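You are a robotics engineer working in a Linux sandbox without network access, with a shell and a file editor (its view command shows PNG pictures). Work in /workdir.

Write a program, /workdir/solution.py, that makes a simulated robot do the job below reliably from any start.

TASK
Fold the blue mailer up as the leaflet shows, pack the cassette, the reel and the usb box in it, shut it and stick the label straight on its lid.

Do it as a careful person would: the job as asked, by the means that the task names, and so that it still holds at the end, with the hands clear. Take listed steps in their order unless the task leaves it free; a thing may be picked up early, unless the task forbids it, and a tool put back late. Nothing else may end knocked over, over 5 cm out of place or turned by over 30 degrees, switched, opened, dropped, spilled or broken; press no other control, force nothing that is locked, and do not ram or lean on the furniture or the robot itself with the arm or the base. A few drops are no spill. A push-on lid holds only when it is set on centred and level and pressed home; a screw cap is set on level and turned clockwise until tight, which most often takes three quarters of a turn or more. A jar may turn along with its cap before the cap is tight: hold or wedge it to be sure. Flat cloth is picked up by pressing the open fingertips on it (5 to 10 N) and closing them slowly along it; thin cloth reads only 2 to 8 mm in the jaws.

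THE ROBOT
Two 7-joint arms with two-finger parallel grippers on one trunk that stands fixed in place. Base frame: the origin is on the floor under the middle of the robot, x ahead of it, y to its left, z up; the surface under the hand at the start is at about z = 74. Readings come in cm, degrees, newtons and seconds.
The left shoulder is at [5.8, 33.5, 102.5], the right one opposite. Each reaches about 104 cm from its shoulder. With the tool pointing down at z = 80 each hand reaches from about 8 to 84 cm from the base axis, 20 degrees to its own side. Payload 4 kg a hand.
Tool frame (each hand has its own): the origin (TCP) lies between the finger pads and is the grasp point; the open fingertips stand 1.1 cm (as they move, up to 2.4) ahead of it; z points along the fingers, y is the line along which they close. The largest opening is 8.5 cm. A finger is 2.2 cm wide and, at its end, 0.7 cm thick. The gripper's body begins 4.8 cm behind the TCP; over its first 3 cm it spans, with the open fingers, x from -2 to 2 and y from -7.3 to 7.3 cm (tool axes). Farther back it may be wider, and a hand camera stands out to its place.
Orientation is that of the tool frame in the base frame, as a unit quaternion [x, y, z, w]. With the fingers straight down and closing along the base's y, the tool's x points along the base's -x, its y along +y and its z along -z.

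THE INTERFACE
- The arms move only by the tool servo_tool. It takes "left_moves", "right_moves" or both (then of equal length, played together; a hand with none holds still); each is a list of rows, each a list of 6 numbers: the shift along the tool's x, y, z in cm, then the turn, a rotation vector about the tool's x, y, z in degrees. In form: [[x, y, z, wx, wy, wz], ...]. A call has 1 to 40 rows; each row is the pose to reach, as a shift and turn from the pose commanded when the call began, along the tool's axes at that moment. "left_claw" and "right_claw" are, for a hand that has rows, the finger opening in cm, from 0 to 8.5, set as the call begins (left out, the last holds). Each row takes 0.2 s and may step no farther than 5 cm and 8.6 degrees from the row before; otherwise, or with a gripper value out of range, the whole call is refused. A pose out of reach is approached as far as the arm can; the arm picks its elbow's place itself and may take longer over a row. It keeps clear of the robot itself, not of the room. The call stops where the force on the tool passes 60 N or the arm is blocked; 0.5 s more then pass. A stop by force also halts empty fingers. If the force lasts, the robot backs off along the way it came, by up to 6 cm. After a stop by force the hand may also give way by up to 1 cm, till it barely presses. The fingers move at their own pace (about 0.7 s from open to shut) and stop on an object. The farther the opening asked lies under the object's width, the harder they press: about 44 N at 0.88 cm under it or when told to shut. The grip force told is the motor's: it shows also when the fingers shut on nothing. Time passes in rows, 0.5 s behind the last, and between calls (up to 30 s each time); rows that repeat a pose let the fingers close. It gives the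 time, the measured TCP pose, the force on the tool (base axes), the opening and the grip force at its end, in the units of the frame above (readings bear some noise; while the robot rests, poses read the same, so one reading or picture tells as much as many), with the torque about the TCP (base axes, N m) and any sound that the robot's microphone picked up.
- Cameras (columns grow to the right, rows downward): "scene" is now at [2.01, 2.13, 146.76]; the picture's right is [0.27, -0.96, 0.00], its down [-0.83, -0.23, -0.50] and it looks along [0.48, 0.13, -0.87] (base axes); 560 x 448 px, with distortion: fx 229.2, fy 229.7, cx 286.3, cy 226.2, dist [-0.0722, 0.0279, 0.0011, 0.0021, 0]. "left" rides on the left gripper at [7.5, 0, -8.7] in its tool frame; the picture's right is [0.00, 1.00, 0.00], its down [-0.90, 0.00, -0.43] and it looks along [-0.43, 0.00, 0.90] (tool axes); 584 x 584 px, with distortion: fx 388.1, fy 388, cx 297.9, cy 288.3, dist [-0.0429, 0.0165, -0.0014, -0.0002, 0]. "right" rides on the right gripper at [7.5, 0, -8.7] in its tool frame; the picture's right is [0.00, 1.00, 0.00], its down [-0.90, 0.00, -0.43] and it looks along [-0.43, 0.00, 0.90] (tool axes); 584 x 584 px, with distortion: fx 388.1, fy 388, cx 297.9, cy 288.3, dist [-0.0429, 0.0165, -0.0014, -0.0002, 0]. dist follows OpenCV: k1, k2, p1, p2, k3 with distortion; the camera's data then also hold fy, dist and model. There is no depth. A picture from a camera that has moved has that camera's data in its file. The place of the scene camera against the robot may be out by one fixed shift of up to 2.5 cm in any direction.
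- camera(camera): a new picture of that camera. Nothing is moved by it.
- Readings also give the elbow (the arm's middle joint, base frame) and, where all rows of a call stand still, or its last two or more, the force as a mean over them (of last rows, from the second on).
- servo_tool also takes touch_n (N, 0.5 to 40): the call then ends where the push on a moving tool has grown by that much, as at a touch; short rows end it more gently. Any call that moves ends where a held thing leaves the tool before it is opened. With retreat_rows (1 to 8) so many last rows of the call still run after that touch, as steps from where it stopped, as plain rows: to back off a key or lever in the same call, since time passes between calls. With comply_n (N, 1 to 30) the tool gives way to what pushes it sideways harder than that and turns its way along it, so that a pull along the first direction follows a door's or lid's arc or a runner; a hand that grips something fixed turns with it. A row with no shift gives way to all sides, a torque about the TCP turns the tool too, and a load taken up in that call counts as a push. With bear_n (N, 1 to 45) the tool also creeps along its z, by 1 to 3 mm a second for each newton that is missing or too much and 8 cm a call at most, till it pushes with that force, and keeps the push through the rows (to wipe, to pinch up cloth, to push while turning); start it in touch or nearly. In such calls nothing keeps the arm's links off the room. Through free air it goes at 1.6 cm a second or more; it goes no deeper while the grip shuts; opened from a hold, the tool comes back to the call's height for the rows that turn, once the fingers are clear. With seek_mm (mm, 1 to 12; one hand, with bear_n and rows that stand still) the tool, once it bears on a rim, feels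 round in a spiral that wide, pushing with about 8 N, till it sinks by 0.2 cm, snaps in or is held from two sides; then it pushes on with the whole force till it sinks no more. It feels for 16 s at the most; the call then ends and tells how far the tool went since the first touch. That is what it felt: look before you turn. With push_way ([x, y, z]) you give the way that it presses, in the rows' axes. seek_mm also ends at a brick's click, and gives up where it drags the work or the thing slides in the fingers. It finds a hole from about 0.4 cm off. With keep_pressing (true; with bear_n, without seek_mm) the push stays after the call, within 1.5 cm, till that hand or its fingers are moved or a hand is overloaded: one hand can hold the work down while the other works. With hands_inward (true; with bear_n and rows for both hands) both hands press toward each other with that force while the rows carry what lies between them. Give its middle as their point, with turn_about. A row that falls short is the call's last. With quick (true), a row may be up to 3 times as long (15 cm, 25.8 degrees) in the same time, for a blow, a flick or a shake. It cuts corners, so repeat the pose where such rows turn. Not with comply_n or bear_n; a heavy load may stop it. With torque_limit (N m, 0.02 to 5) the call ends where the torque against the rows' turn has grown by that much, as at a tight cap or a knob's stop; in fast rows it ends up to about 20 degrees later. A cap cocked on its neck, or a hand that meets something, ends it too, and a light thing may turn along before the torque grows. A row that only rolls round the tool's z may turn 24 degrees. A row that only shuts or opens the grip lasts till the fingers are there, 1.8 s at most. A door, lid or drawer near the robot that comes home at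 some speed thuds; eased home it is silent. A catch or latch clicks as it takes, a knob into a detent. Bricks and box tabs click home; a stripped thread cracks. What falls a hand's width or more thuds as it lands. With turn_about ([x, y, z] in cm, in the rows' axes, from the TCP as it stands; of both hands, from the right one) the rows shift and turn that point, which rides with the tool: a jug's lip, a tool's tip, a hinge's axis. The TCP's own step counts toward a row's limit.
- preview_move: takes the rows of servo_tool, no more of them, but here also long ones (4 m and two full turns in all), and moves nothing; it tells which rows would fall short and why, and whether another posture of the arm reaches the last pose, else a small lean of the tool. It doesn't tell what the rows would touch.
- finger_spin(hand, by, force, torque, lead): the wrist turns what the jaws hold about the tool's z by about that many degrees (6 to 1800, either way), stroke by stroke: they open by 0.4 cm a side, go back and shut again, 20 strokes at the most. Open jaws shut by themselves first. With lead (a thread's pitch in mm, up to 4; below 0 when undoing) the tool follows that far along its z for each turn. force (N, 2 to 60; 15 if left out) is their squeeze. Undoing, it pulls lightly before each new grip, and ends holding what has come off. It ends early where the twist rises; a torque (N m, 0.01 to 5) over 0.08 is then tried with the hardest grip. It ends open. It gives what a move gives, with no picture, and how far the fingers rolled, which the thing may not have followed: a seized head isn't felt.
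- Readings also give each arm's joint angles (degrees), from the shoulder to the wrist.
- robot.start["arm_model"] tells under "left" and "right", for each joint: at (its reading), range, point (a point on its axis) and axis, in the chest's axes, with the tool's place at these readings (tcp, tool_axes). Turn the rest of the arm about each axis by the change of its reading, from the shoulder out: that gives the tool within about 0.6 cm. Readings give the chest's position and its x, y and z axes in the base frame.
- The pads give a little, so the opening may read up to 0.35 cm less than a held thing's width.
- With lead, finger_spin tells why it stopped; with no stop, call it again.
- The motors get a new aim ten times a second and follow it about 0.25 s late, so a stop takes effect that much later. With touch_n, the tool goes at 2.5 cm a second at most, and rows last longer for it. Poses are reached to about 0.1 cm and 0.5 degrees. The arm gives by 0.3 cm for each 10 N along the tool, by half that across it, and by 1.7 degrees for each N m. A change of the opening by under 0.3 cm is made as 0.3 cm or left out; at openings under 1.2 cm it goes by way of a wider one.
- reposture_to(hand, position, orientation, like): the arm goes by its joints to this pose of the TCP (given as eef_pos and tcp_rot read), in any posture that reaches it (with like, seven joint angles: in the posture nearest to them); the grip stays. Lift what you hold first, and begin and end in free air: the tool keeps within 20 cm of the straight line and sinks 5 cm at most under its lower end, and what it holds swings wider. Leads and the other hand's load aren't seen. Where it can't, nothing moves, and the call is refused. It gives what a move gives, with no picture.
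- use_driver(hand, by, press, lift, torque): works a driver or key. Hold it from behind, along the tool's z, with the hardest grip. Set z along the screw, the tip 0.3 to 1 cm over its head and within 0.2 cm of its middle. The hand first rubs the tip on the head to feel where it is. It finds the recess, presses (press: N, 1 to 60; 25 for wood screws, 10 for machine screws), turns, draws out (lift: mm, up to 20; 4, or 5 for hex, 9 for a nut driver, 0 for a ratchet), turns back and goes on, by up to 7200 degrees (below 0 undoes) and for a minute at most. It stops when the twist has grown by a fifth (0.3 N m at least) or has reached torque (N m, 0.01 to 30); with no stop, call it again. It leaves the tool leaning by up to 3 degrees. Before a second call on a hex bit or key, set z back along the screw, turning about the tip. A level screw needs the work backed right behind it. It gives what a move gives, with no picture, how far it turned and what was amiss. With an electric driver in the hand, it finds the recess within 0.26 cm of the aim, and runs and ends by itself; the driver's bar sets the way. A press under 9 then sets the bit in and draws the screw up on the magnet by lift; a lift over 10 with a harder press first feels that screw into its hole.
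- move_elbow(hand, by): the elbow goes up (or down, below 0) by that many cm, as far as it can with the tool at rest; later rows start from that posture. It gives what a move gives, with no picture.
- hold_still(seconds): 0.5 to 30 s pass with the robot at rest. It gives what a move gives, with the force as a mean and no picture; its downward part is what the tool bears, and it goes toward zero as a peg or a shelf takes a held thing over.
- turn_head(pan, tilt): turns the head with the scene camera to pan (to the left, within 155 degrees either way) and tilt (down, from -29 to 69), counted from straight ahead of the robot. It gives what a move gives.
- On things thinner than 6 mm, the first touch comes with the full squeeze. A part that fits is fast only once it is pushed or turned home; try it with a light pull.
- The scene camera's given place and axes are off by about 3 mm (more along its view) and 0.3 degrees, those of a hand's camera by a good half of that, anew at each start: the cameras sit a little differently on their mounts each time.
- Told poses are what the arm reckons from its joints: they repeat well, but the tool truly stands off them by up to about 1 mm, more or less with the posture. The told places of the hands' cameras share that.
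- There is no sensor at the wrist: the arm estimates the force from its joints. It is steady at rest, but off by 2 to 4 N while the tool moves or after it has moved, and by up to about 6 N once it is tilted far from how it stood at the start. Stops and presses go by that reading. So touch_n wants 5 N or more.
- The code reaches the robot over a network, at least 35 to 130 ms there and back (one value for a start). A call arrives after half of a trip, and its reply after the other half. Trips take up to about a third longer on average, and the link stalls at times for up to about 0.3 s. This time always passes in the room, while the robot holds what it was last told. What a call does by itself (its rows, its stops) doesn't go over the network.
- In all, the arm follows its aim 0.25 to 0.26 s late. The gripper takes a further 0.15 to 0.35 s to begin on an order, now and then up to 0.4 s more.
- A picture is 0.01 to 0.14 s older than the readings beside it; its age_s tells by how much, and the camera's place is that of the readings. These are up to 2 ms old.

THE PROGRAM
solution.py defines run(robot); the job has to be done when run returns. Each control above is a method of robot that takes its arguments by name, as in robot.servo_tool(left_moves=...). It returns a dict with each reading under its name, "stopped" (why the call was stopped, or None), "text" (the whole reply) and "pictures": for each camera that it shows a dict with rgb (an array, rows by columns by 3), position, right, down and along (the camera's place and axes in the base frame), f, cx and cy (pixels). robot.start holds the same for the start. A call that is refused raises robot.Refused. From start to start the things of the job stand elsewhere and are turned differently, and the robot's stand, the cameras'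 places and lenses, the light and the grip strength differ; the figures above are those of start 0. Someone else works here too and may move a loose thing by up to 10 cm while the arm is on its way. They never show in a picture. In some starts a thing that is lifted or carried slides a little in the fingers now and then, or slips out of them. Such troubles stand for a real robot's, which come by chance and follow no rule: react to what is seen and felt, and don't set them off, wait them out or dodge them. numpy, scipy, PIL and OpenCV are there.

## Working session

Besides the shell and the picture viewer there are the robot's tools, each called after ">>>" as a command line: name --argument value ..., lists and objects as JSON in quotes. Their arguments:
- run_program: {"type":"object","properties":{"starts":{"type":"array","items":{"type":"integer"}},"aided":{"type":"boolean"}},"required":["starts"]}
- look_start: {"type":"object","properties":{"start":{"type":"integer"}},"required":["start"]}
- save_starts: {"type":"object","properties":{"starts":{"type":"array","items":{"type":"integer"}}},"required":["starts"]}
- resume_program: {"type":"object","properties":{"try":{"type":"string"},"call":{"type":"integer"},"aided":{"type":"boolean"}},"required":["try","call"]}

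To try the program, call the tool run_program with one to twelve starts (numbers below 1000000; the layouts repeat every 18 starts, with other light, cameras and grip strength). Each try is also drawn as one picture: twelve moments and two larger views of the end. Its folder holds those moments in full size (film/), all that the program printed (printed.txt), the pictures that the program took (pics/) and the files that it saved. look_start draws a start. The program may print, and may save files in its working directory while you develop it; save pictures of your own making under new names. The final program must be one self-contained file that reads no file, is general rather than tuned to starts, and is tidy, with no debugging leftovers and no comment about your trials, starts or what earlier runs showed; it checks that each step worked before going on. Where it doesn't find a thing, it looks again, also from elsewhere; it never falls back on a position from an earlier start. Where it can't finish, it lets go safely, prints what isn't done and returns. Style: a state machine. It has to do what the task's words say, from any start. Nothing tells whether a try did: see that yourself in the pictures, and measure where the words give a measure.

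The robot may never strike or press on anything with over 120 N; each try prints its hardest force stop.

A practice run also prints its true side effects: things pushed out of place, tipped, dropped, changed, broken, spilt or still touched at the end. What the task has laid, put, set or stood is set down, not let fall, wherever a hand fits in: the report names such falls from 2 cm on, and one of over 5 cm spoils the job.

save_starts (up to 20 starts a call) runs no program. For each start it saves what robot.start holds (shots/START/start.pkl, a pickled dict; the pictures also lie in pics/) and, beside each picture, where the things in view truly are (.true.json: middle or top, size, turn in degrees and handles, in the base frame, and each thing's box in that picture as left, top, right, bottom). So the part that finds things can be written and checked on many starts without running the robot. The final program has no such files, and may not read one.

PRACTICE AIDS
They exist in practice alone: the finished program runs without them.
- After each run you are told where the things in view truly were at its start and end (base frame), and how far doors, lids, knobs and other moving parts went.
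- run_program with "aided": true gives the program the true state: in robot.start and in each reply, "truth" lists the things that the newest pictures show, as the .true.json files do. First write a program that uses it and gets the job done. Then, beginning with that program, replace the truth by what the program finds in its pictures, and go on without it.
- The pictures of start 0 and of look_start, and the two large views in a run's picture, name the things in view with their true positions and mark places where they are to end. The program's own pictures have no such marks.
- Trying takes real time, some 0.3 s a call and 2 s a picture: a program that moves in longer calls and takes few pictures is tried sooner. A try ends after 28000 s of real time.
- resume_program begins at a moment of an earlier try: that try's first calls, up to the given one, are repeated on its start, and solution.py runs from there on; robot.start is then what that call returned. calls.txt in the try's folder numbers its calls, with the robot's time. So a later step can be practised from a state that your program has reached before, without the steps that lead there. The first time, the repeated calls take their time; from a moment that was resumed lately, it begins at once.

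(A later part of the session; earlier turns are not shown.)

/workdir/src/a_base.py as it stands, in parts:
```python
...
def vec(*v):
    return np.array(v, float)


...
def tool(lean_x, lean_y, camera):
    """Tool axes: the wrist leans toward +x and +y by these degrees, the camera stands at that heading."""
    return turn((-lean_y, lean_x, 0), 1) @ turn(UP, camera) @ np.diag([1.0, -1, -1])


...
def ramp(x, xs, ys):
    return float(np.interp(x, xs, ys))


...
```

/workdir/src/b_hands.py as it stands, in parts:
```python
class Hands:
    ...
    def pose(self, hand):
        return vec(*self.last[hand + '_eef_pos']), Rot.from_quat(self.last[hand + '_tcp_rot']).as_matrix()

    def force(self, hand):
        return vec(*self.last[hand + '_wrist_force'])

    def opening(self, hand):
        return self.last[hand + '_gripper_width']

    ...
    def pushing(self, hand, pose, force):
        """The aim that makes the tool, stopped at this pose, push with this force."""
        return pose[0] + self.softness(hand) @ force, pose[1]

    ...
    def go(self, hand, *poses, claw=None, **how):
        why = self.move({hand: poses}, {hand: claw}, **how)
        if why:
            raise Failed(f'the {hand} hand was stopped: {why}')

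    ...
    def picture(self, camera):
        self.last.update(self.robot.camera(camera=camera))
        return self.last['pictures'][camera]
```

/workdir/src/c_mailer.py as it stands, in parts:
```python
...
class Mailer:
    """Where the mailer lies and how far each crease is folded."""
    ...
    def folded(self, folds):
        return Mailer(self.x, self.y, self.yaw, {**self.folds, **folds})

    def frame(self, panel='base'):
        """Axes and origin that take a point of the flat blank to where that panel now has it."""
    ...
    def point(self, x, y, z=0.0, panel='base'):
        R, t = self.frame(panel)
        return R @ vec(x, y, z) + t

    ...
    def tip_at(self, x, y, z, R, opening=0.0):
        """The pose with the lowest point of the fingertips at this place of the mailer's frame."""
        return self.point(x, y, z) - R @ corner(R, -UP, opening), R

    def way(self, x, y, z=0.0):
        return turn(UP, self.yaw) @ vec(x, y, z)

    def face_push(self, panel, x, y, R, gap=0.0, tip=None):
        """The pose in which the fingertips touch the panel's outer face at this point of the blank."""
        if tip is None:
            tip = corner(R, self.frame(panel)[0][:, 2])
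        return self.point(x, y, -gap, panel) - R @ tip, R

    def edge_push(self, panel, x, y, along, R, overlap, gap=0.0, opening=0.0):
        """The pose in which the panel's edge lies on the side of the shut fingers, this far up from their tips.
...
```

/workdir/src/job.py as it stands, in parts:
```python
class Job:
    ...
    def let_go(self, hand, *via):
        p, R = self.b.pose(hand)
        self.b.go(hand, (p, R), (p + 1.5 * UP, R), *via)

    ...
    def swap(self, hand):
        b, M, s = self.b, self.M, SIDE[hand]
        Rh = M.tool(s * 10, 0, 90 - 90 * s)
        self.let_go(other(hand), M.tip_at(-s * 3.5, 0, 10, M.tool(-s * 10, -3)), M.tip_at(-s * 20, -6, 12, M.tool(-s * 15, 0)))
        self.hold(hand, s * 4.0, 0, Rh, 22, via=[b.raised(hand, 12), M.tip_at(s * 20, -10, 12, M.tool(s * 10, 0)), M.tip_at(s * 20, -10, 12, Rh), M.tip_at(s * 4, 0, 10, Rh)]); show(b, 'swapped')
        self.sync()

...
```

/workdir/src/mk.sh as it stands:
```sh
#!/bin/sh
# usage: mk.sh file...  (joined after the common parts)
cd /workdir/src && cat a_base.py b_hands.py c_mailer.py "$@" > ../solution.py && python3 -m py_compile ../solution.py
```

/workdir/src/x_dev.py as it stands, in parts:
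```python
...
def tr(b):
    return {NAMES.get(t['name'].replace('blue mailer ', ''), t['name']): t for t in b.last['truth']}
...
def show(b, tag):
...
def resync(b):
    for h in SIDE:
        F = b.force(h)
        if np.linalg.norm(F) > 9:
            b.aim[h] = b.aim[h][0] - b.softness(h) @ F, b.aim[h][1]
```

```bash
cd /workdir/runs/023_start6; grep '|' printed.txt | cut -c1-170 | sed -n 6,48p; tail -26 calls.txt | tr '\n' ';'; ls pics; python3 -c "
from PIL import Image
import glob
f=sorted(glob.glob('pics/0[5-9]*png')); print(f)
im=Image.new('RGB',(1168,1168))
for i,x in enumerate(f): im.paste(Image.open(x),((i%2)*584,(i//2)*584))
im.save('/tmp/v.png')"
```

```text
24 front 50: back=12 front=44 RO=1 | 45.8,0.5,-87.0 t0 | lF[-8,0,1]L[-4,0,1] rF[2,1,22]L[1,2,19] 
26 front free: back=12 front=19 RO=1 | 45.8,0.5,-87.0 t0 | lF[-2,0,1]L[-1,1,1] rF[1,0,22]L[1,2,19] 
32 hold front: back=12 front=19 | 45.8,0.5,-86.9 t0 | lF[0,2,20]L[0,0,18] rF[0,0,2]L[-1,-1,1] 
34 under lid: back=12 front=19 | 45.8,0.5,-86.9 t0 | lF[1,2,20]L[0,0,18] rF[2,0,2]L[-1,-1,1] 
36 lid 80: back=74 front=19 lid=10 | 45.8,0.5,-86.3 t0 | lF[1,2,20]L[0,0,18] rF[2,-1,1]L[-1,0,1] 
38 low: back=92 front=19 lid=5 | 45.8,0.5,-86.3 t0 | lF[1,2,21]L[0,0,18] rF[4,0,2]L[0,0,-1] 
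40 over 132: back=131 front=19 lid=1 | 45.8,0.5,-86.3 t0 | lF[1,2,20]L[0,0,18] rF[3,-2,2]L[0,-2,1] 
41 over: back=139 front=19 LBE=-8 lid=-11 RBE=-8 | 45.8,0.6,-86.3 t0 | lF[0,2,20]L[0,0,18] rF[5,-5,14]L[5,-4,15] 
50 dwelt: back=140 front=19 LBE=-11 lid=-13 RBE=-11 | 45.8,0.6,-86.3 t0 | lF[0,2,20]L[0,0,18] rF[4,-5,13]L[4,-4,14] 
53 released: back=81 front=19 LBE=-1 | 45.8,0.6,-86.3 t0 | lF[1,2,20]L[0,0,18] rF[2,1,2]L[1,1,1] 
66 hold: back=81 front=19 LBE=-1 | 45.8,0.6,-86.4 t0 | lF[-1,0,20]L[-1,0,19] rF[0,1,2]L[-1,0,1] 
71 front over: back=80 front=142 LBE=-1 LFE=-12 RBE=-1 RFE=-12 | 46.1,0.5,-85.0 t0 | lF[0,0,19]L[1,0,19] rF[-7,-7,12]L[-9,-8,13] 
80 dwelt: back=80 front=145 LBE=-1 LFE=-24 RBE=-1 RFE=-24 | 46.1,0.5,-85.0 t0 | lF[0,0,19]L[1,0,19] rF[-4,-5,8]L[-4,-7,7] 
83 released: back=80 front=86 LBE=-1 LFE=-10 RFE=-10 | 46.1,0.5,-85.0 t0 | lF[0,0,19]L[1,0,19] rF[2,0,0]L[-1,0,0] 
87 right front ear: back=80 front=86 LBE=-1 LFE=-10 RBE=-1 RFE=134 | 46.1,0.5,-85.0 t0 | lF[0,0,19]L[1,0,19] rF[1,-1,3]L[0,-1,2] 
92 dwelt: back=80 front=85 LBE=-1 LFE=-10 RBE=-1 RFE=133 | 46.1,0.5,-85.0 t0 | lF[0,0,19]L[1,0,19] rF[1,-1,3]L[0,-1,2] 
94 released: back=80 front=83 LBE=-1 RBE=-1 RFE=77 | 46.1,0.5,-85.0 t0 | lF[0,1,20]L[1,0,19] rF[1,0,3]L[0,-1,1] 
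99 right back ear: back=80 front=83 LBE=-1 LFE=-10 RBE=133 RFE=77 | 46.1,0.5,-85.0 t0 | lF[0,0,19]L[1,0,19] rF[-1,-3,3]L[-1,-1,1] 
104 dwelt: back=79 front=83 LBE=-1 LFE=-10 RBE=133 RFE=77 | 46.1,0.5,-85.0 t0 | lF[0,0,19]L[1,0,19] rF[-1,-2,3]L[0,-1,1] 
106 released: back=77 front=83 LBE=-1 LFE=-10 RBE=77 RFE=77 | 46.1,0.5,-85.0 t0 | lF[0,0,19]L[1,0,19] rF[0,0,4]L[0,-1,2] 
121 swapped: back=77 front=83 LFE=-10 RBE=77 RFE=77 | 46.1,0.6,-84.9 t0 | lF[2,1,0]L[0,-1,-2] rF[0,2,21]L[-1,-1,22] 
125 left front ear: back=77 front=85 LBE=-1 LFE=136 RBE=77 RFE=77 | 46.1,0.6,-85.0 t0 | lF[1,3,2]L[0,-1,-1] rF[0,2,21]L[-1,-1,22] 
131 dwelt: back=77 front=84 LBE=-1 LFE=135 RBE=77 RFE=77 | 46.1,0.6,-85.0 t0 | lF[1,3,1]L[0,0,0] rF[0,2,21]L[-1,-1,22] 
133 released: back=77 front=82 LBE=-1 LFE=78 RBE=77 RFE=77 | 46.1,0.6,-85.0 t0 | lF[1,1,1]L[0,0,1] rF[0,1,21]L[-1,-1,22] 
137 left back ear: back=79 front=82 LBE=135 LFE=78 RBE=77 RFE=77 | 46.1,0.6,-85.0 t0 | lF[-2,1,1]L[-1,0,0] rF[0,2,21]L[-1,-1,22] 
143 dwelt: back=78 front=82 LBE=135 LFE=78 RBE=77 RFE=77 | 46.1,0.6,-85.0 t0 | lF[-2,1,1]L[-1,1,0] rF[0,2,21]L[-1,-1,22] 
145 released: back=76 front=82 LBE=78 LFE=78 RBE=77 RFE=77 | 46.1,0.6,-85.0 t0 | lF[2,1,0]L[0,-1,1] rF[0,1,21]L[-1,-1,22] 
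151 pry: back=76 front=82 RBE=77 RFE=77 | 46.1,0.5,-84.9 t0 | lF[-4,9,6]L[-1,11,3] rF[0,1,21]L[-1,-2,22] 
154 lifted: back=76 front=82 LI=41 LT=14 RBE=77 RFE=77 | 46.1,0.4,-85.0 t0 | lF[0,6,6]L[-1,5,4] rF[0,0,22]L[-1,-4,22] 
155 free: back=76 front=82 LFE=78 LI=16 LT=1 RBE=77 RFE=77 | 46.1,0.4,-84.9 t0 | lF[-1,-1,1]L[-1,-1,0] rF[0,0,22]L[-1,-4,22] 
159 under: back=76 front=82 LI=16 RBE=77 RFE=77 | 46.1,0.3,-85.1 t0 | lF[-4,14,5]L[-2,12,1] rF[0,-3,28]L[-1,-5,22] 
160 up 32: back=76 front=82 LBE=78 LFE=78 LI=31 LO=30 LT=10 RBE=77 RFE=77 | 46.2,0.2,-85.3 t0 | lF[0,5,-2]L[0,-1,1] rF[0,-2,22]L[0,-5,22] 
163 up 72: back=74 front=80 LBE=83 LFE=85 LI=31 LO=72 LT=10 RBE=77 RFE=77 | 46.2,0.2,-85.1 t0 | lF[-1,4,0]L[-1,0,1] rF[0,-2,22]L[0,-5,22] 
165 free: back=74 front=80 LFE=78 LI=18 LT=3 RBE=77 RFE=77 | 46.2,-0.1,-85.0 t0 | lF[0,1,-1]L[2,-2,-1] rF[0,-2,22]L[0,-5,22] 
168 push 60: back=74 front=79 LBE=81 LFE=83 LI=23 LO=66 LT=6 RBE=77 RFE=77 | 46.1,0.2,-85.3 t0 | lF[0,5,-2]L[1,-2,0] rF[0,-2,22]L[-1,-5,22] 
169 push 87: back=74 front=79 LBE=94 LFE=96 LI=36 LO=92 LT=14 RBE=77 RFE=77 | 46.1,0.2,-85.3 t0 | lF[-1,6,1]L[2,-3,-1] rF[0,-2,22]L[0,-5,22] 
170 g 65 w 6.9 6.91: back=74 front=79 LBE=98 LFE=102 LI=42 LO=92 LT=19 RBE=77 RFE=77 | 46.1,0.2,-85.3 t0 | lF[1,5,0]L[2,-3,0] rF[0,-2,22]L[0,-5,22] 
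171 g 80 w 6.4 6.43: back=74 front=78 LBE=94 LFE=96 LI=56 LO=92 LT=23 RBE=77 RFE=77 | 46.1,0.2,-85.3 t0 | lF[2,4,1]L[1,0,1] rF[0,-2,22]L[0,-5,22] 
173 g 95 w 5.9 5.95: back=74 front=78 LBE=92 LFE=91 LI=72 LO=91 LT=23 RBE=77 RFE=77 | 46.1,0.2,-85.3 t0 | lF[-1,0,2]L[1,-2,-1] rF[0,-2,22]L[0,-5,22] 
174 g 110 w 5.3 5.41: back=74 front=78 LBE=94 LFE=95 LI=87 LO=91 LT=22 RBE=77 RFE=77 | 46.1,0.2,-85.3 t0 | lF[0,2,6]L[2,-2,0] rF[0,-2,22]L[0,-5,22] 
176 g 125 w 4.7 4.77: back=74 front=78 LBE=93 LFE=95 LI=104 LO=91 LT=20 RBE=77 RFE=77 | 46.1,0.2,-85.3 t0 | lF[0,2,3]L[1,-1,-1] rF[0,-2,22]L[0,-5,22] 
177 g 140 w 3.9 4.0: back=74 front=78 LBE=91 LFE=90 LI=118 LO=90 LT=20 RBE=77 RFE=77 | 46.1,0.2,-85.3 t0 | lF[-2,4,5]L[0,0,0] rF[0,-2,22]L[0,-5,22] 
179 g 155 w 2.9 3.36: back=74 front=78 LBE=89 LFE=90 LI=119 LO=90 LT=27 RBE=77 RFE=77 | 46.1,0.2,-85.3 t0 | lF[-2,2,10]L[-1,-2,7] rF[0,-2,22]L[0,-5,22] 
51 153.6 s servo_tool;52 154.6 s servo_tool;53 158.7 s servo_tool;54 160.2 s servo_tool;55 162.8 s servo_tool;56 164.9 s servo_tool;57 166.2 s servo_tool;58 167.8 s servo_tool;59 168.7 s servo_tool;60 169.9 s servo_tool;61 171.0 s servo_tool;62 172.7 s servo_tool;63 174.3 s servo_tool;64 176.0 s servo_tool;65 177.4 s servo_tool;66 178.9 s servo_tool;67 180.5 s servo_tool;68 180.6 s camera;69 180.6 s camera;70 182.2 s servo_tool;71 183.8 s servo_tool;72 186.1 s servo_tool;73 188.5 s servo_tool;74 189.8 s servo_tool;75 189.8 s camera;76 189.9 s camera;000_left.json
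000_left.png
000_right.json
000_right.png
000_scene.json
000_scene.png
090_scene.json
090_scene.png
091_left.json
091_left.png
097_scene.json
097_scene.png
098_left.json
098_left.png
['pics/090_scene.png', 'pics/091_left.png', 'pics/097_scene.png', 'pics/098_left.png']
```

View /tmp/v.png

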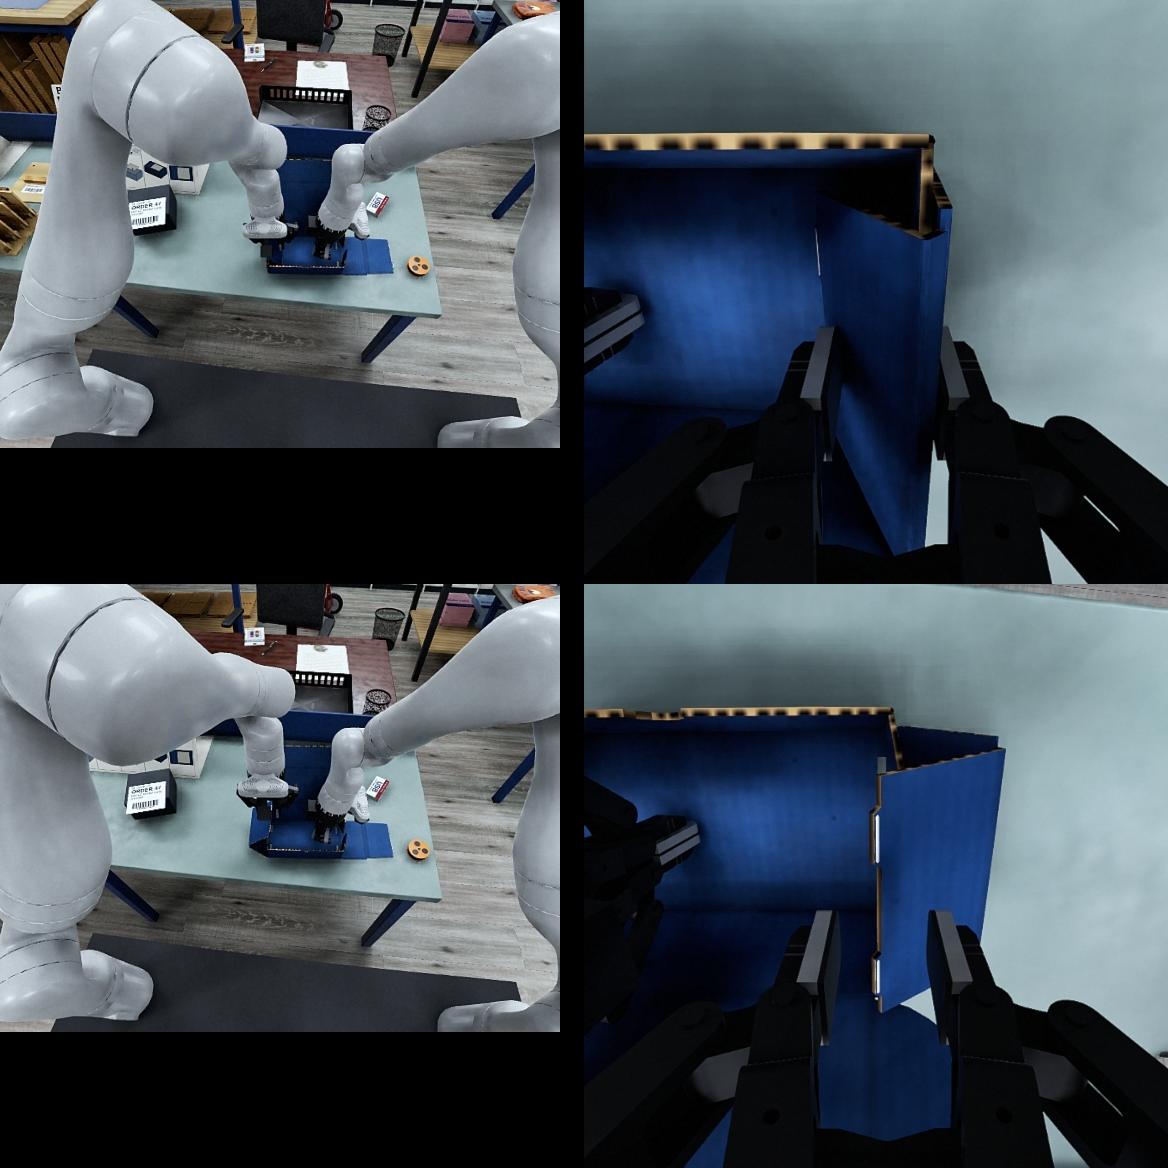

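```bash
cd /workdir/src; cat > e14.py <<'E'

def run(robot):
    t0 = time.time()
    j = Job(robot); b = j.b; resync(b)
    M = j.M = Mailer(46.1, 0.2, -85.3, {'back': 77, 'front': 79, 'left outer': 90, 'left top': 90, 'left inner': 90, 'left front ear': 90, 'left back ear': 90, 'right front ear': 77, 'right back ear': 77})
    if 'FAKE' in globals():
        j.swap('right'); b.go('left', M.tip_at(-20, 0, 12, M.tool(0, 0)), M.tip_at(-9, 0, 12, M.tool(0, 0)), M.tip_at(-9, 0, 2.6, M.tool(0, 0)), claw=1)
    p, R = b.aim['left']
    def sh(tag): show(b, f"{tag} w={b.opening('left')}")
    for k in range(3):
        b.go('left', (p, R), claw=0, rest=15); sh('squeeze')
    for k in range(3):
        b.go('left', (p + M.way(0.4, 0), R), (p + M.way(-0.4, 0), R), (p + M.way(0.4, 0), R), (p + M.way(-0.4, 0), R), (p, R), step=0.3); sh('rock')
    b.picture('left')
    for k in range(2):
        b.go('left', (p, R), claw=2.6, rest=3); sh('relax')
        b.go('left', (p, R), claw=0, rest=8); sh('again')
    b.go('left', (p, R), claw=2.4, rest=3); sh('relax')
    Rh = M.tool(10, 0, 0)
    j.let_go('right', M.tip_at(4, 0, 10, Rh), M.tip_at(20, -5, 12, Rh)); sh('holder off')
    Rs = M.tool(45, 20, 90)
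    b.go('right', M.tip_at(20, 12, 10, Rs), M.tip_at(2, 11, 5.5, Rs), M.folded({'back': 77}).face_push('back', 2, 11, Rs)); sh('behind')
    for a in (83, 88, 93):
        b.go('right', M.folded({'back': a}).face_push('back', 2, 11, Rs), rest=2); sh(f'back {a}')
    b.go('left', (p, R), claw=0, rest=10); sh('squeeze')
    b.picture('left')
    b.go('left', (p, R), claw=3, rest=5); sh('open')
    print('real', time.time() - t0)
E
./mk.sh x_dev.py job.py e14.py; cd /tmp; python3 /workdir/src/fake.py 46.1 0.2 -85.3 2>&1 | cut -c1-420 | tail -9
```

```text
51 holder off w=2.4: r:back/link- -0.1[3.1,-0.4,-0.7], r:front/link+ -0.1[3.1,-0.4,-0.7], r:lid/link- 0.0[3.1,-0.4,-0.7]
56 behind w=2.4: r:back/link+ 0.0[2.0,8.0,4.9], r:lid/box -0.1[1.6,10.1,6.3], r:lid/link- -0.1[2.0,8.0,4.9], r:right back ear/link+ 0.2[2.0,8.0,4.9], r:right wing/body -0.1[2.0,8.0,4.9], r:right wing/box -0.1[1.6,10.1,6.3]
58 back 83 w=2.4: r:back/link+ 0.0[1.7,7.5,5.3], r:lid/box -0.0[1.7,7.5,5.3], r:right back ear/link+ 0.3[1.7,7.5,5.3], r:right wing/box -0.1[1.7,7.5,5.3]
59 back 88 w=2.4: l:left wing/box 0.7, l:lid/box 0.7, r:back/link+ 0.1[1.4,7.1,5.6], r:lid/box -0.1[1.4,7.1,5.6], r:right back ear/link+ 0.5, r:right wing/box -0.1[1.4,7.1,5.6]
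60 back 93 w=2.4: l:left wing/box 0.1[-9.0,0.0,2.6], l:lid/box 0.1[-9.0,0.0,2.6], l:tuck/box 0.5, r:back/link+ 0.2[1.4,6.6,5.6], r:lid/box 0.1[1.4,6.6,5.6], r:right back ear/link+ 0.6, r:right wing/box -0.1[1.4,6.6,5.6]
63 squeeze w=0.0: l:left back ear/link+ 0.4, l:left front ear/link+ 0.4, l:left inner/link- 0.0[-9.0,0.0,2.6], l:left outer/link+ 0.0[-9.0,0.0,2.6], l:left top/link- 0.3, r:back/link+ 0.5, r:lid/palm -0.1[1.4,6.6,5.6], r:right back ear/link+ -0.1[1.4,6.6,5.6], r:right wing/palm -0.1[1.4,6.6,5.6], r:tuck/link- -0.1[1.4,6.6,5.6]
65 open w=3.0: r:back/link+ 0.5, r:lid/palm -0.1[1.4,6.6,5.6], r:right back ear/link+ -0.1[1.4,6.6,5.6], r:right wing/palm -0.1[1.4,6.6,5.6], r:tuck/link- -0.1[1.4,6.6,5.6]
real 9.425088882446289
65 end: 
```

```bash
cd /workdir/src; sed -i 's/M.tool(45, 20, 90)/M.tool(40, 36, 90)/; s/M.tip_at(2, 11, 5.5, Rs)/M.tip_at(5, 11, 5.5, Rs)/; s/face_push(.back., 2, 11, Rs)/face_push("back", 5, 11, Rs)/g' e14.py; ./mk.sh x_dev.py job.py e14.py; cd /tmp; python3 /workdir/src/fake.py 46.1 0.2 -85.3 2>&1 | cut -c1-420 | tail -8
```

```text
56 behind w=2.4: r:UNREACHED/ -0.0[19.7,11.2,11.0], r:far/ 0.0[19.7,11.2,11.0], r:joint/6 0.0[19.7,11.2,11.0], r:right wing/box 0.2[4.5,8.0,4.9]
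58 back 83 w=2.4: 
59 back 88 w=2.4: l:left wing/box 0.7, l:lid/box 0.7
60 back 93 w=2.4: l:left wing/box 0.1[-9.0,0.0,2.6], l:lid/box 0.1[-9.0,0.0,2.6], l:tuck/box 0.5
63 squeeze w=0.0: l:left back ear/link+ 0.4, l:left front ear/link+ 0.4, l:left inner/link- 0.0[-9.0,0.0,2.6], l:left outer/link+ 0.0[-9.0,0.0,2.6], l:left top/link- 0.3, r:lid/link- -0.0[4.2,6.6,5.3], r:right wing/box -0.1[4.2,6.6,5.3]
65 open w=3.0: r:lid/link- -0.0[4.2,6.6,5.3], r:right wing/box -0.1[4.2,6.6,5.3]
real 9.885199308395386
65 end: 
```

```bash
cd /workdir/src; sed -i 's/M.tip_at(20, 12, 10, Rs), /M.tip_at(20, 7, 8, M.tool(30, 10, 90)), M.tip_at(17, 10, 6, Rs), /' e14.py; ./mk.sh x_dev.py job.py e14.py; cd /tmp; python3 /workdir/src/fake.py 46.1 0.2 -85.3 2>&1 | cut -c1-420 | tail -8 | head -2
```

```text
57 behind w=2.4: r:far/ 0.5, r:right wing/box 0.2[4.5,8.0,4.9]
58 back 83 w=2.4: 
```

>>> resume_program --try "023_start6" --call 72 --aided true

```text
start 6: the program ran to its end; ended at 237 s after 20 calls; force stops 0; side effects: tm mailer left side is still touched; tm mailer left inner is still touched; picture: runs/024_start6/film.png
truly, at the start (base frame, cm): blue mailer middle [45.4, 0.3, 74.1], turned -85.0 degrees; cassette middle [76.5, -14.7, 74.8], turned -70.0 degrees; blue mailer inside top [45.8, 0.3, 74.3], turned -85.0 degrees; reel middle [45.3, -29.3, 74.8], turned -78.0 degrees; usb box middle [64.8, -19.9, 74.8], turned 152.0 degrees; label middle [50.0, 43.0, 81.5], turned -73.0 degrees; blue mailer left back ear middle [53.0, 12.6, 74.1], turned to 0.0 degrees (shut 90.0, open 0.0); blue mailer left outer wall middle [44.2, 12.9, 74.1], turned to -0.0 degrees (shut 90.0, open 0.0); blue mailer left wall top middle [43.8, 16.4, 74.1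], turned to 0.0 degrees (shut 90.0, open 0.0); blue mailer left lid wing middle [61.9, 12.6, 74.1], turned to 0.0 degrees (shut 90.0, open 0.0); blue mailer left inner wall middle [43.5, 19.9, 74.1], turned to 0.0 degrees (shut 90.0, open 0.0); blue mailer back wall middle [54.2, 1.2, 74.1], turned to -0.0 degrees (shut 90.0, open 0.0); blue mailer right inner wall middle [47.2, -19.3, 74.1], turned to 0.0 degrees (shut 90.0, open 0.0); blue mailer lid middle [62.9, 2.0, 74.1], turned to -0.0 degrees (shut 90.0, open 0.0); blue mailer right wall top middle [46.9, -15.8, 74.1], turned to 0.0 degrees (shut 90.0, open 0.0); blue mailer left front ear middle [35.5, 10.9, 74.1], turned to -0.0 degrees (shut 90.0, open 0.0)
truly, at the end (base frame, cm): blue mailer middle [45.5, 1.2, 74.1], turned -90.0 degrees; blue mailer inside top [45.9, 1.2, 74.3], turned -90.0 degrees; reel middle [45.3, -29.3, 74.8], turned -78.0 degrees; usb box middle [64.8, -19.9, 74.8], turned 152.0 degrees; label middle [50.0, 43.0, 81.5], turned -73.0 degrees; blue mailer left inner wall middle [45.4, 8.8, 78.2], turned to 108.5 degrees (shut 90.0, open 0.0); blue mailer left outer wall middle [45.4, 10.6, 77.4], turned to 89.0 degrees (shut 90.0, open 0.0); blue mailer left wall top middle [45.4, 10.4, 80.9], turned to 47.5 degrees (shut 90.0, open 0.0); blue mailer left front ear middle [41.8, 10.2, 77.6], turned to 89.3 degrees (shut 90.0, open 0.0); blue mailer right back ear middle [49.2, -8.3, 77.6], turned to 76.6 degrees (shut 90.0, open 0.0); blue mailer back wall middle [51.6, 1.2, 77.4], turned to 81.9 degrees (shut 90.0, open 0.0); blue mailer right lid wing middle [52.9, -9.3, 86.0], turned to 0.1 degrees (shut 90.0, open 0.0); blue mailer lid middle [52.8, 1.3, 86.0], turned to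 -0.1 degrees (shut 90.0, open 0.0); blue mailer front wall middle [39.4, 1.1, 77.3], turned to 81.4 degrees (shut 90.0, open 0.0); blue mailer left lid wing middle [52.7, 11.9, 86.0], turned to 0.0 degrees (shut 90.0, open 0.0); blue mailer right outer wall middle [45.6, -11.4, 74.2], turned to 0.0 degrees (shut 90.0, open 0.0)
truly, parts that move: blue mailer left back ear turns from 90 (shut) to 0 (open) degrees: 0 at the start, -11.2 to 135.4 on the way, 89.3 at the end; blue mailer left outer wall turns from 90 (shut) to 0 (open) degrees: -0 at the start, -0 to 92.4 on the way, 89 at the end; blue mailer left wall top turns from 90 (shut) to 0 (open) degrees: 0 at the start, 0 to 58.8 on the way, 47.5 at the end; blue mailer left lid wing turns from 90 (shut) to 0 (open) degrees: 0 at the start, 0 to 0 on the way, 0 at the end; blue mailer left inner wall turns from 90 (shut) to 0 (open) degrees: 0 at the start, 0 to 123.8 on the way, 108.5 at the end; blue mailer back wall turns from 90 (shut) to 0 (open) degrees: -0 at the start, -0 to 140.4 on the way, 81.9 at the end; blue mailer right inner wall turns from 90 (shut) to 0 (open) degrees: 0 at the start, 0 to 0 on the way, -0 at the end; blue mailer lid turns from 90 (shut) to 0 (open) degrees: -0 at the start, -12.8 to 9.9 on the way, -0.1 at the end
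rF[1,-2,22]L[0,-1,22] 
194 squeeze w=0.91: back=80 front=81 LBE=90 LFE=90 LI=123 LO=90 LT=57 RBE=77 RFE=77 | 46.1,0.2,-85.3 t0 | lF[-1,4,10]L[-1,4,11] rF[1,-2,22]L[0,-1,22] 
198 squeeze w=0.91: back=81 front=81 LBE=90 LFE=90 LI=122 LO=90 LT=57 RBE=77 RFE=77 | 46.1,0.2,-85.3 t0 | lF[0,4,11]L[-1,4,11] rF[1,-2,21]L[0,-1,22] 
201 rock w=0.91: back=81 front=81 LBE=90 LFE=90 LI=122 LO=90 LT=58 RBE=77 RFE=77 | 46.1,0.2,-85.3 t0 | lF[0,4,11]L[-1,4,10] rF[1,-2,22]L[0,-1,22] 
204 rock w=0.91: back=81 front=81 LBE=90 LFE=90 LI=121 LO=90 LT=58 RBE=77 RFE=77 | 46.1,0.2,-85.3 t0 | lF[0,4,11]L[-1,4,10] rF[1,-2,22]L[0,-1,22] 
207 rock w=0.91: back=81 front=81 LBE=90 LFE=90 LI=121 LO=90 LT=59 RBE=77 RFE=77 | 46.1,0.2,-85.3 t0 | lF[-1,4,11]L[-1,4,10] rF[1,-2,22]L[0,-1,22] 
210 relax w=2.59: back=81 front=81 LBE=90 LFE=90 LI=116 LO=90 LT=52 RBE=77 RFE=77 | 46.1,0.2,-85.3 t0 | lF[2,-1,2]L[-2,4,11] rF[1,-2,22]L[1,-1,21] 
212 again w=0.91: back=81 front=81 LBE=90 LFE=90 LI=122 LO=90 LT=57 RBE=77 RFE=77 | 46.1,0.3,-85.3 t0 | lF[1,1,1]L[0,4,10] rF[1,-2,22]L[1,-1,21] 
215 relax w=2.59: back=81 front=81 LBE=90 LFE=90 LI=117 LO=90 LT=52 RBE=77 RFE=77 | 46.1,0.3,-85.3 t0 | lF[0,-2,2]L[-1,6,10] rF[1,-2,22]L[1,-1,21] 
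218 again w=0.91: back=81 front=81 LBE=90 LFE=90 LI=122 LO=90 LT=57 RBE=77 RFE=77 | 46.1,0.3,-85.2 t0 | lF[1,-1,1]L[-1,5,10] rF[1,-2,22]L[1,-1,21] 
220 relax w=2.4: back=81 front=81 LBE=90 LFE=90 LI=116 LO=90 LT=53 RBE=77 RFE=77 | 46.2,0.3,-85.2 t0 | lF[0,-1,0]L[-2,5,11] rF[1,-2,22]L[1,-1,21] 
222 holder off w=2.4: back=81 front=81 LBE=89 LFE=89 LI=112 LO=89 LT=49 RFE=77 | 46.1,1.0,-85.2 t0 | lF[0,1,-1]L[-1,5,10] rF[2,0,2]L[4,3,1] 
228 behind w=2.4: back=81 front=81 LBE=89 LFE=89 LI=112 LO=89 LT=49 RBE=77 | 46.1,1.0,-85.1 t0 | lF[0,-1,0]L[-1,6,10] rF[1,-2,-1]L[3,5,-3] 
229 back 83 w=2.4: back=81 front=81 LBE=89 LFE=89 LI=112 LO=89 LT=49 RBE=77 | 46.0,1.0,-85.6 t0 | lF[0,-1,0]L[-2,5,10] rF[1,-2,1]L[4,5,-3] 
230 back 88 w=2.4: back=82 front=81 LBE=89 LFE=89 LI=113 LO=90 LT=48 RBE=77 | 45.7,1.0,-87.2 t0 | lF[0,-1,0]L[-1,5,10] rF[2,-2,-1]L[3,4,-2] 
231 back 93 w=2.4: back=82 front=81 LBE=89 LFE=89 LI=114 LO=90 LT=48 RBE=77 | 45.5,0.9,-89.0 t0 | lF[0,-1,0]L[-1,5,10] rF[2,-2,-1]L[3,5,-3] 
235 squeeze w=0.96: back=82 LBE=90 LFE=90 LI=121 LO=90 LT=59 RBE=77 | 45.6,0.3,-87.0 t1 | lF[-2,0,1]L[-3,6,11] rF[4,-3,0]L[6,5,-2] 
237 open w=3.04: back=82 front=81 LBE=89 LFE=89 LI=108 LO=89 LT=48 RBE=77 | 45.5,1.2,-89.6 t0 | lF[0,0,-1]L[0,6,10] rF[1,-1,-1]L[3,4,-3] 
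real 106.89285206794739
```

```bash
cd /workdir/src; cat > e14.py <<'E'

def run(robot):
    t0 = time.time()
    j = Job(robot); b = j.b; resync(b)
    M = j.M = Mailer(46.1, 0.2, -85.3, {'back': 80, 'front': 80, 'left outer': 90, 'left top': 90, 'left inner': 90, 'left front ear': 90, 'left back ear': 90, 'right front ear': 77, 'right back ear': 77})
    if 'FAKE' in globals():
        j.swap('right'); b.go('left', M.tip_at(-20, 0, 12, M.tool(0, 0)), M.tip_at(-9, 0, 12, M.tool(0, 0)), M.tip_at(-9, 0, 2.6, M.tool(0, 0)), claw=1)
    p, R = b.aim['left']
    def sh(tag): show(b, f"{tag} w={b.opening('left')} z={b.pose('left')[0][2]}")
    b.go('left', (p, R), claw=0, rest=20); sh('squeeze')
    R = M.tool(0, -30)
    at = lambda z: (M.point(-9, 3.5, z) - R @ vec(0, 0, 2.41), R)
    b.go('left', (p, b.aim['left'][1]), claw=1.5, rest=4); sh('relax')
    b.go('left', at(2.4), rest=2); sh('tilted')
    for z in (1.9, 1.6, 1.3, 1.0, 0.7, 0.4, 0.1, -0.2):
        b.go('left', at(z), rest=4); sh(f'down {z}')
        if b.force('left')[2] > 30: break
    b.picture('left')
    b.go('left', at(z), claw=0, rest=12); sh('squeeze')
    print(b.last['text'][-300:])
    b.go('left', at(z), claw=3, rest=5); sh('open')
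    b.go('left', at(8), rest=3); sh('up')
    b.picture('left'); b.picture('scene'); sh('end')
    print('real', time.time() - t0)
E
./mk.sh x_dev.py job.py e14.py; cd /tmp; python3 /workdir/src/fake.py 46.1 0.2 -85.3 2>&1 | cut -c1-420 | sed 's/r:[^,]*,\?//g' | tail -17
```

```text
25 relax w=1.5 z=78.99037125326635: l:left inner/link- 0.8, l:left outer/link+ 0.8, -0.4,-0.7], -0.4,-0.7], -0.4,-0.7]
27 tilted w=1.5 z=78.4871212231205: l:left inner/link- 0.8, l:left outer/link+ 0.8, -0.4,-0.7], -0.4,-0.7], -0.4,-0.7]
29 down 1.9 w=1.5 z=77.9871212231205: l:left inner/palm 0.5, l:left outer/palm 0.5, l:left top/palm 0.3, -0.4,-0.7], -0.4,-0.7], -0.4,-0.7]
30 down 1.6 w=1.5 z=77.68712122312049: l:left inner/palm 0.3[-9.0,3.5,1.6], l:left outer/palm 0.3[-9.0,3.5,1.6], l:left top/palm 0.0[-9.0,3.5,1.6], -0.4,-0.7], -0.4,-0.7], -0.4,-0.7]
32 down 1.3 w=1.5 z=77.38712122312049: l:front/cam 0.8, l:left front ear/palm 0.7, l:left inner/palm 0.2[-9.0,3.5,1.3], l:left outer/palm 0.2[-9.0,3.5,1.3], l:left top/palm -0.0[-9.0,3.5,1.3], -0.4,-0.7], -0.4,-0.7], -0.4,-0.7]
34 down 1.0 w=1.5 z=77.08712122312049: l:front/cam 0.6, l:left front ear/palm 0.5, l:left inner/palm 0.2[-9.0,3.5,1.0], l:left outer/palm 0.2[-9.0,3.5,1.0], l:left top/palm -0.1[-9.0,3.5,1.0], -0.4,-0.7], -0.4,-0.7], -0.4,-0.7]
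35 down 0.7 w=1.5 z=76.7871212231205: l:front/cam 0.6, l:left front ear/palm 0.2[-9.0,3.5,0.7], l:left inner/palm 0.2[-9.0,3.5,0.7], l:left outer/palm 0.2[-9.0,3.5,0.7], l:left top/palm -0.1[-9.0,3.5,0.7], -0.4,-0.7], -0.4,-0.7], -0.4,-0.7]
37 down 0.4 w=1.5 z=76.4871212231205: l:front/cam 0.7, l:left front ear/palm -0.1[-9.0,3.5,0.4], l:left inner/palm 0.2[-9.0,3.5,0.4], l:left outer/palm 0.2[-9.0,3.5,0.4], l:left top/palm -0.1[-9.0,3.5,0.4], -0.4,-0.7], -0.4,-0.7], -0.4,-0.7]
38 down 0.1 w=1.5 z=76.18712122312049: l:front/cam 0.7, l:left front ear/palm -0.1[-9.0,3.5,0.1], l:left inner/palm 0.2[-9.0,3.5,0.1], l:left outer/palm 0.2[-9.0,3.5,0.1], l:left top/palm -0.0[-9.0,3.5,0.1], -0.4,-0.7], -0.4,-0.7], -0.4,-0.7]
40 down -0.2 w=1.5 z=75.88712122312049: l:front/cam 0.8, l:left front ear/palm -0.1[-9.0,3.5,-0.2], l:left inner/palm 0.2[-9.0,3.5,-0.2], l:left outer/palm 0.2[-9.0,3.5,-0.2], l:left top/palm -0.0[-9.0,3.5,-0.2], -0.4,-0.7], -0.4,-0.7], -0.4,-0.7]
43 squeeze w=0.0 z=75.88712122312049: l:front/cam 0.8, l:left back ear/link+ 0.3, l:left front ear/palm -0.1[-9.0,3.5,-0.2], l:left inner/link- 0.0[-9.0,3.5,-0.2], l:left outer/link+ 0.0[-9.0,3.5,-0.2], l:left top/palm -0.0[-9.0,3.5,-0.2], -0.4,-0.7], -0.4,-0.7], -0.4,-0.7]

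45 open w=3.0 z=75.88712122312049: l:front/cam 0.8, l:left front ear/palm -0.1[-9.0,3.5,-0.2], l:left inner/palm 0.2[-9.0,3.5,-0.2], l:left outer/palm 0.2[-9.0,3.5,-0.2], l:left top/palm -0.0[-9.0,3.5,-0.2], -0.4,-0.7], -0.4,-0.7], -0.4,-0.7]
47 up w=3.0 z=84.08712122312049: -0.4,-0.7], -0.4,-0.7], -0.4,-0.7]
47 end w=3.0 z=84.08712122312049: 
real 6.763967037200928
47 end: 
```

>>> resume_program --try "023_start6" --call 72 --aided true

```text
start 6: the program ran to its end; ended at 218 s after 17 calls; force stops 0; side effects: tm mailer is still touched; tm mailer left inner is still touched; picture: runs/025_start6/film.png
truly, at the start (base frame, cm): blue mailer middle [45.4, 0.3, 74.1], turned -85.0 degrees; cassette middle [76.5, -14.7, 74.8], turned -70.0 degrees; blue mailer inside top [45.8, 0.3, 74.3], turned -85.0 degrees; reel middle [45.3, -29.3, 74.8], turned -78.0 degrees; usb box middle [64.8, -19.9, 74.8], turned 152.0 degrees; label middle [50.0, 43.0, 81.5], turned -73.0 degrees; blue mailer left back ear middle [53.0, 12.6, 74.1], turned to 0.0 degrees (shut 90.0, open 0.0); blue mailer left outer wall middle [44.2, 12.9, 74.1], turned to -0.0 degrees (shut 90.0, open 0.0); blue mailer left wall top middle [43.8, 16.4, 74.1], turned to 0.0 degrees (shut 90.0, open 0.0); blue mailer left lid wing middle [61.9, 12.6, 74.1], turned to 0.0 degrees (shut 90.0, open 0.0); blue mailer left inner wall middle [43.5, 19.9, 74.1], turned to 0.0 degrees (shut 90.0, open 0.0); blue mailer back wall middle [54.2, 1.2, 74.1], turned to -0.0 degrees (shut 90.0, open 0.0); blue mailer right inner wall middle [47.2, -19.3, 74.1], turned to 0.0 degrees (shut 90.0, open 0.0); blue mailer lid middle [62.9, 2.0, 74.1], turned to -0.0 degrees (shut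 90.0, open 0.0); blue mailer right wall top middle [46.9, -15.8, 74.1], turned to 0.0 degrees (shut 90.0, open 0.0); blue mailer left front ear middle [35.5, 10.9, 74.1], turned to -0.0 degrees (shut 90.0, open 0.0)
truly, at the end (base frame, cm): blue mailer middle [46.9, 0.5, 74.1], turned -89.0 degrees; blue mailer inside top [47.3, 0.5, 74.3], turned -89.0 degrees; reel middle [45.3, -29.3, 74.8], turned -78.0 degrees; usb box middle [64.8, -19.9, 74.8], turned 152.0 degrees; blue mailer left inner wall middle [46.8, 10.5, 80.8], turned to 76.6 degrees (shut 90.0, open 0.0); blue mailer left wall top middle [46.7, 13.7, 79.8], turned to 36.1 degrees (shut 90.0, open 0.0); blue mailer front wall middle [40.7, 0.5, 77.3], turned to 81.8 degrees (shut 90.0, open 0.0); blue mailer left lid wing middle [54.3, 11.2, 86.0], turned to 0.0 degrees (shut 90.0, open 0.0); blue mailer right front ear middle [43.3, -9.1, 77.6], turned to 76.7 degrees (shut 90.0, open 0.0); blue mailer left back ear middle [50.5, 10.0, 77.6], turned to 80.6 degrees (shut 90.0, open 0.0); blue mailer right back ear middle [50.7, -9.0, 77.6], turned to 76.7 degrees (shut 90.0, open 0.0); blue mailer back wall middle [53.0, 0.6, 77.4], turned to 81.0 degrees (shut 90.0, open 0.0); blue mailer left outer wall middle [46.8, 11.8, 76.8], turned to 54.3 degrees (shut 90.0, open 0.0); blue mailer left front ear middle [43.1, 9.9, 77.6], turned to 81.2 degrees (shut 90.0, open 0.0); blue mailer right outer wall middle [47.0, -12.1, 74.2], turned to 0.0 degrees (shut 90.0, open 0.0); blue mailer lid middle [54.4, 0.6, 86.0], turned to -0.1 degrees (shut 90.0, open 0.0)
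truly, parts that move: blue mailer left back ear turns from 90 (shut) to 0 (open) degrees: 0 at the start, 0 to 90.3 on the way, 80.6 at the end; blue mailer left outer wall turns from 90 (shut) to 0 (open) degrees: -0 at the start, -0 to 90.5 on the way, 54.3 at the end; blue mailer left wall top turns from 90 (shut) to 0 (open) degrees: 0 at the start, 0 to 64.6 on the way, 36.1 at the end; blue mailer left lid wing turns from 90 (shut) to 0 (open) degrees: 0 at the start, 0 to 0 on the way, 0 at the end; blue mailer left inner wall turns from 90 (shut) to 0 (open) degrees: 0 at the start, 0 to 124.1 on the way, 76.6 at the end; blue mailer back wall turns from 90 (shut) to 0 (open) degrees: -0 at the start, -0 to 81.9 on the way, 81 at the end; blue mailer right inner wall turns from 90 (shut) to 0 (open) degrees: 0 at the start, 0 to 0 on the way, 0 at the end; blue mailer lid turns from 90 (shut) to 0 (open) degrees: -0 at the start, -0.1 to -0 on the way, -0.1 at the end
lax w=1.63 z=78.95: back=80 front=80 LBE=90 LFE=90 LI=122 LO=90 LT=47 RBE=77 RFE=77 | 46.2,0.3,-85.2 t0 | lF[0,-3,2]L[-1,1,13] rF[1,-1,22]L[1,-1,21] 
196 tilted w=1.63 z=78.61: back=80 front=80 LBE=90 LFE=90 LI=122 LO=90 LT=50 RBE=77 RFE=77 | 47.0,0.6,-90.0 t0 | lF[-9,-2,2]L[-5,0,4] rF[5,0,19]L[5,3,19] 
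198 down 1.9 w=1.15 z=78.28: back=80 front=80 LBE=90 LFE=90 LI=124 LO=90 LT=55 RBE=77 RFE=77 | 47.0,0.6,-90.0 t0 | lF[-5,4,8]L[-2,4,7] rF[6,0,19]L[5,3,19] 
200 down 1.6 w=1.47 z=77.98: back=81 front=81 LBE=90 LFE=90 LI=121 LO=90 LT=53 RBE=77 RFE=77 | 47.0,0.6,-89.8 t0 | lF[-4,1,5]L[0,1,6] rF[5,-1,19]L[5,3,19] 
202 down 1.3 w=1.44 z=77.89: back=81 front=81 LBE=90 LFE=90 LI=121 LO=90 LT=55 RBE=77 RFE=77 | 47.0,0.6,-89.7 t0 | lF[-5,2,9]L[-1,3,11] rF[5,-1,19]L[5,3,19] 
203 down 1.0 w=1.44 z=77.54: back=81 front=81 LBE=90 LFE=90 LI=121 LO=90 LT=55 RBE=77 RFE=77 | 46.9,0.6,-89.8 t0 | lF[-2,3,9]L[1,3,9] rF[5,-1,19]L[5,3,19] 
205 down 0.7 w=1.44 z=77.51: back=81 front=81 LBE=90 LFE=90 LI=120 LO=90 LT=55 RBE=77 RFE=77 | 46.9,0.6,-89.8 t0 | lF[-4,4,13]L[-1,4,16] rF[5,-1,19]L[5,3,19] 
206 down 0.4 w=1.47 z=77.44: back=81 front=81 LBE=90 LFE=90 LI=120 LO=90 LT=56 RBE=77 RFE=77 | 46.9,0.6,-89.9 t0 | lF[-6,4,20]L[-3,5,21] rF[6,-1,19]L[5,3,19] 
208 down 0.1 w=1.47 z=77.41: back=81 front=81 LBE=90 LFE=90 LI=119 LO=90 LT=57 RBE=77 RFE=77 | 46.9,0.6,-89.9 t0 | lF[-6,5,26]L[-4,6,27] rF[6,-1,19]L[5,3,19] 
210 down -0.2 w=1.47 z=77.39: back=81 front=81 LBE=90 LFE=90 LI=118 LO=90 LT=58 RBE=77 RFE=77 | 46.9,0.6,-89.9 t0 | lF[-8,6,32]L[-6,7,34] rF[6,-1,19]L[5,2,19] 
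213 squeeze w=1.04 z=77.29: back=82 front=82 LBE=90 LFE=90 LI=115 LO=90 LT=65 RBE=77 RFE=77 | 46.9,0.5,-90.0 t0 | lF[-3,8,29]L[-6,8,32] rF[5,0,17]L[5,2,19] 
 angles: [30.8, 43.9, -0.4, 100.5, -16.3, 31.2, -102.5]
right_elbow: [31.39, -18.52, 132.79]
left joints allow a turn about the tool's z of: [220.0, -210.0]
chest position: [-0.07, -0.0, 102.47]
chest axes: [[1.0, 0.0, 0.0007], [0.0, 1.0, -0.0001], [-0.0007, 0.0001, 1.0]]
head pan, tilt: [5.9, 54.8]
216 open w=3.04 z=77.38: back=82 front=82 LBE=90 LFE=90 LI=107 LO=90 LT=62 RBE=77 RFE=77 | 46.9,0.5,-89.6 t0 | lF[-4,1,5]L[-8,8,34] rF[5,-1,20]L[4,2,19] 
218 up w=3.04 z=84.23: back=81 front=82 LBE=81 LFE=81 LI=77 LO=54 LT=36 RBE=77 RFE=77 | 46.8,0.6,-89.5 t0 | lF[0,0,0]L[2,0,2] rF[5,-1,20]L[4,2,19] 
218 end w=3.04 z=84.23: back=81 front=82 LBE=81 LFE=81 LI=77 LO=54 LT=36 RBE=77 RFE=77 | 46.8,0.6,-89.5 t0 | lF[0,0,0]L[2,0,2] rF[5,-1,20]L[4,2,19] 
real 70.92849540710449
```

```bash
cd /workdir/src; sed -n 17,32p ../runs/023_start6/calls.txt | tr '\n' ';'; cat > e12.py <<'E'

def run(robot):
    t0 = time.time()
    j = Job(robot); b = j.b; resync(b)
    M = Mailer(46.1, 0.5, -85, {'back': 80})
    def arc(a):
        return M.folded({'front': a}).edge_push('front', 6, -12.12, (1, 0), M.tool(ramp(a, (30, 90), (0, 8)), -ramp(a, (90, 125), (18, 5))), 1.4)
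    show(b, 'start')
    for force in (15, 22, 30):
        for k in range(3):
            a = tr(b)['front']['now']
            n = M.folded({'front': a}).frame('front')[0][:, 2]
            b.go('right', b.pushing('right', arc(a), force * n), rest=12); show(b, f'push {force}')
        b.go('right', *map(arc, (135, 115, 95, 75, 60)), rest=2); show(b, 'released')
        b.picture('scene')
        b.go('right', *map(arc, (75, 95, 115, 135, 146)), rest=2); show(b, 'again')
    print('real', time.time() - t0)
E
./mk.sh x_dev.py job.py e12.py
```

```text
17 33.8 s servo_tool;18 36.5 s servo_tool;19 37.7 s servo_tool;20 39.6 s servo_tool;21 41.0 s servo_tool;22 49.5 s hold_still;23 53.4 s servo_tool;24 60.3 s servo_tool;25 61.9 s servo_tool;26 64.4 s servo_tool;27 65.2 s servo_tool;28 66.5 s servo_tool;29 71.4 s servo_tool;30 80.0 s hold_still;31 82.6 s servo_tool;32 86.9 s servo_tool;
```

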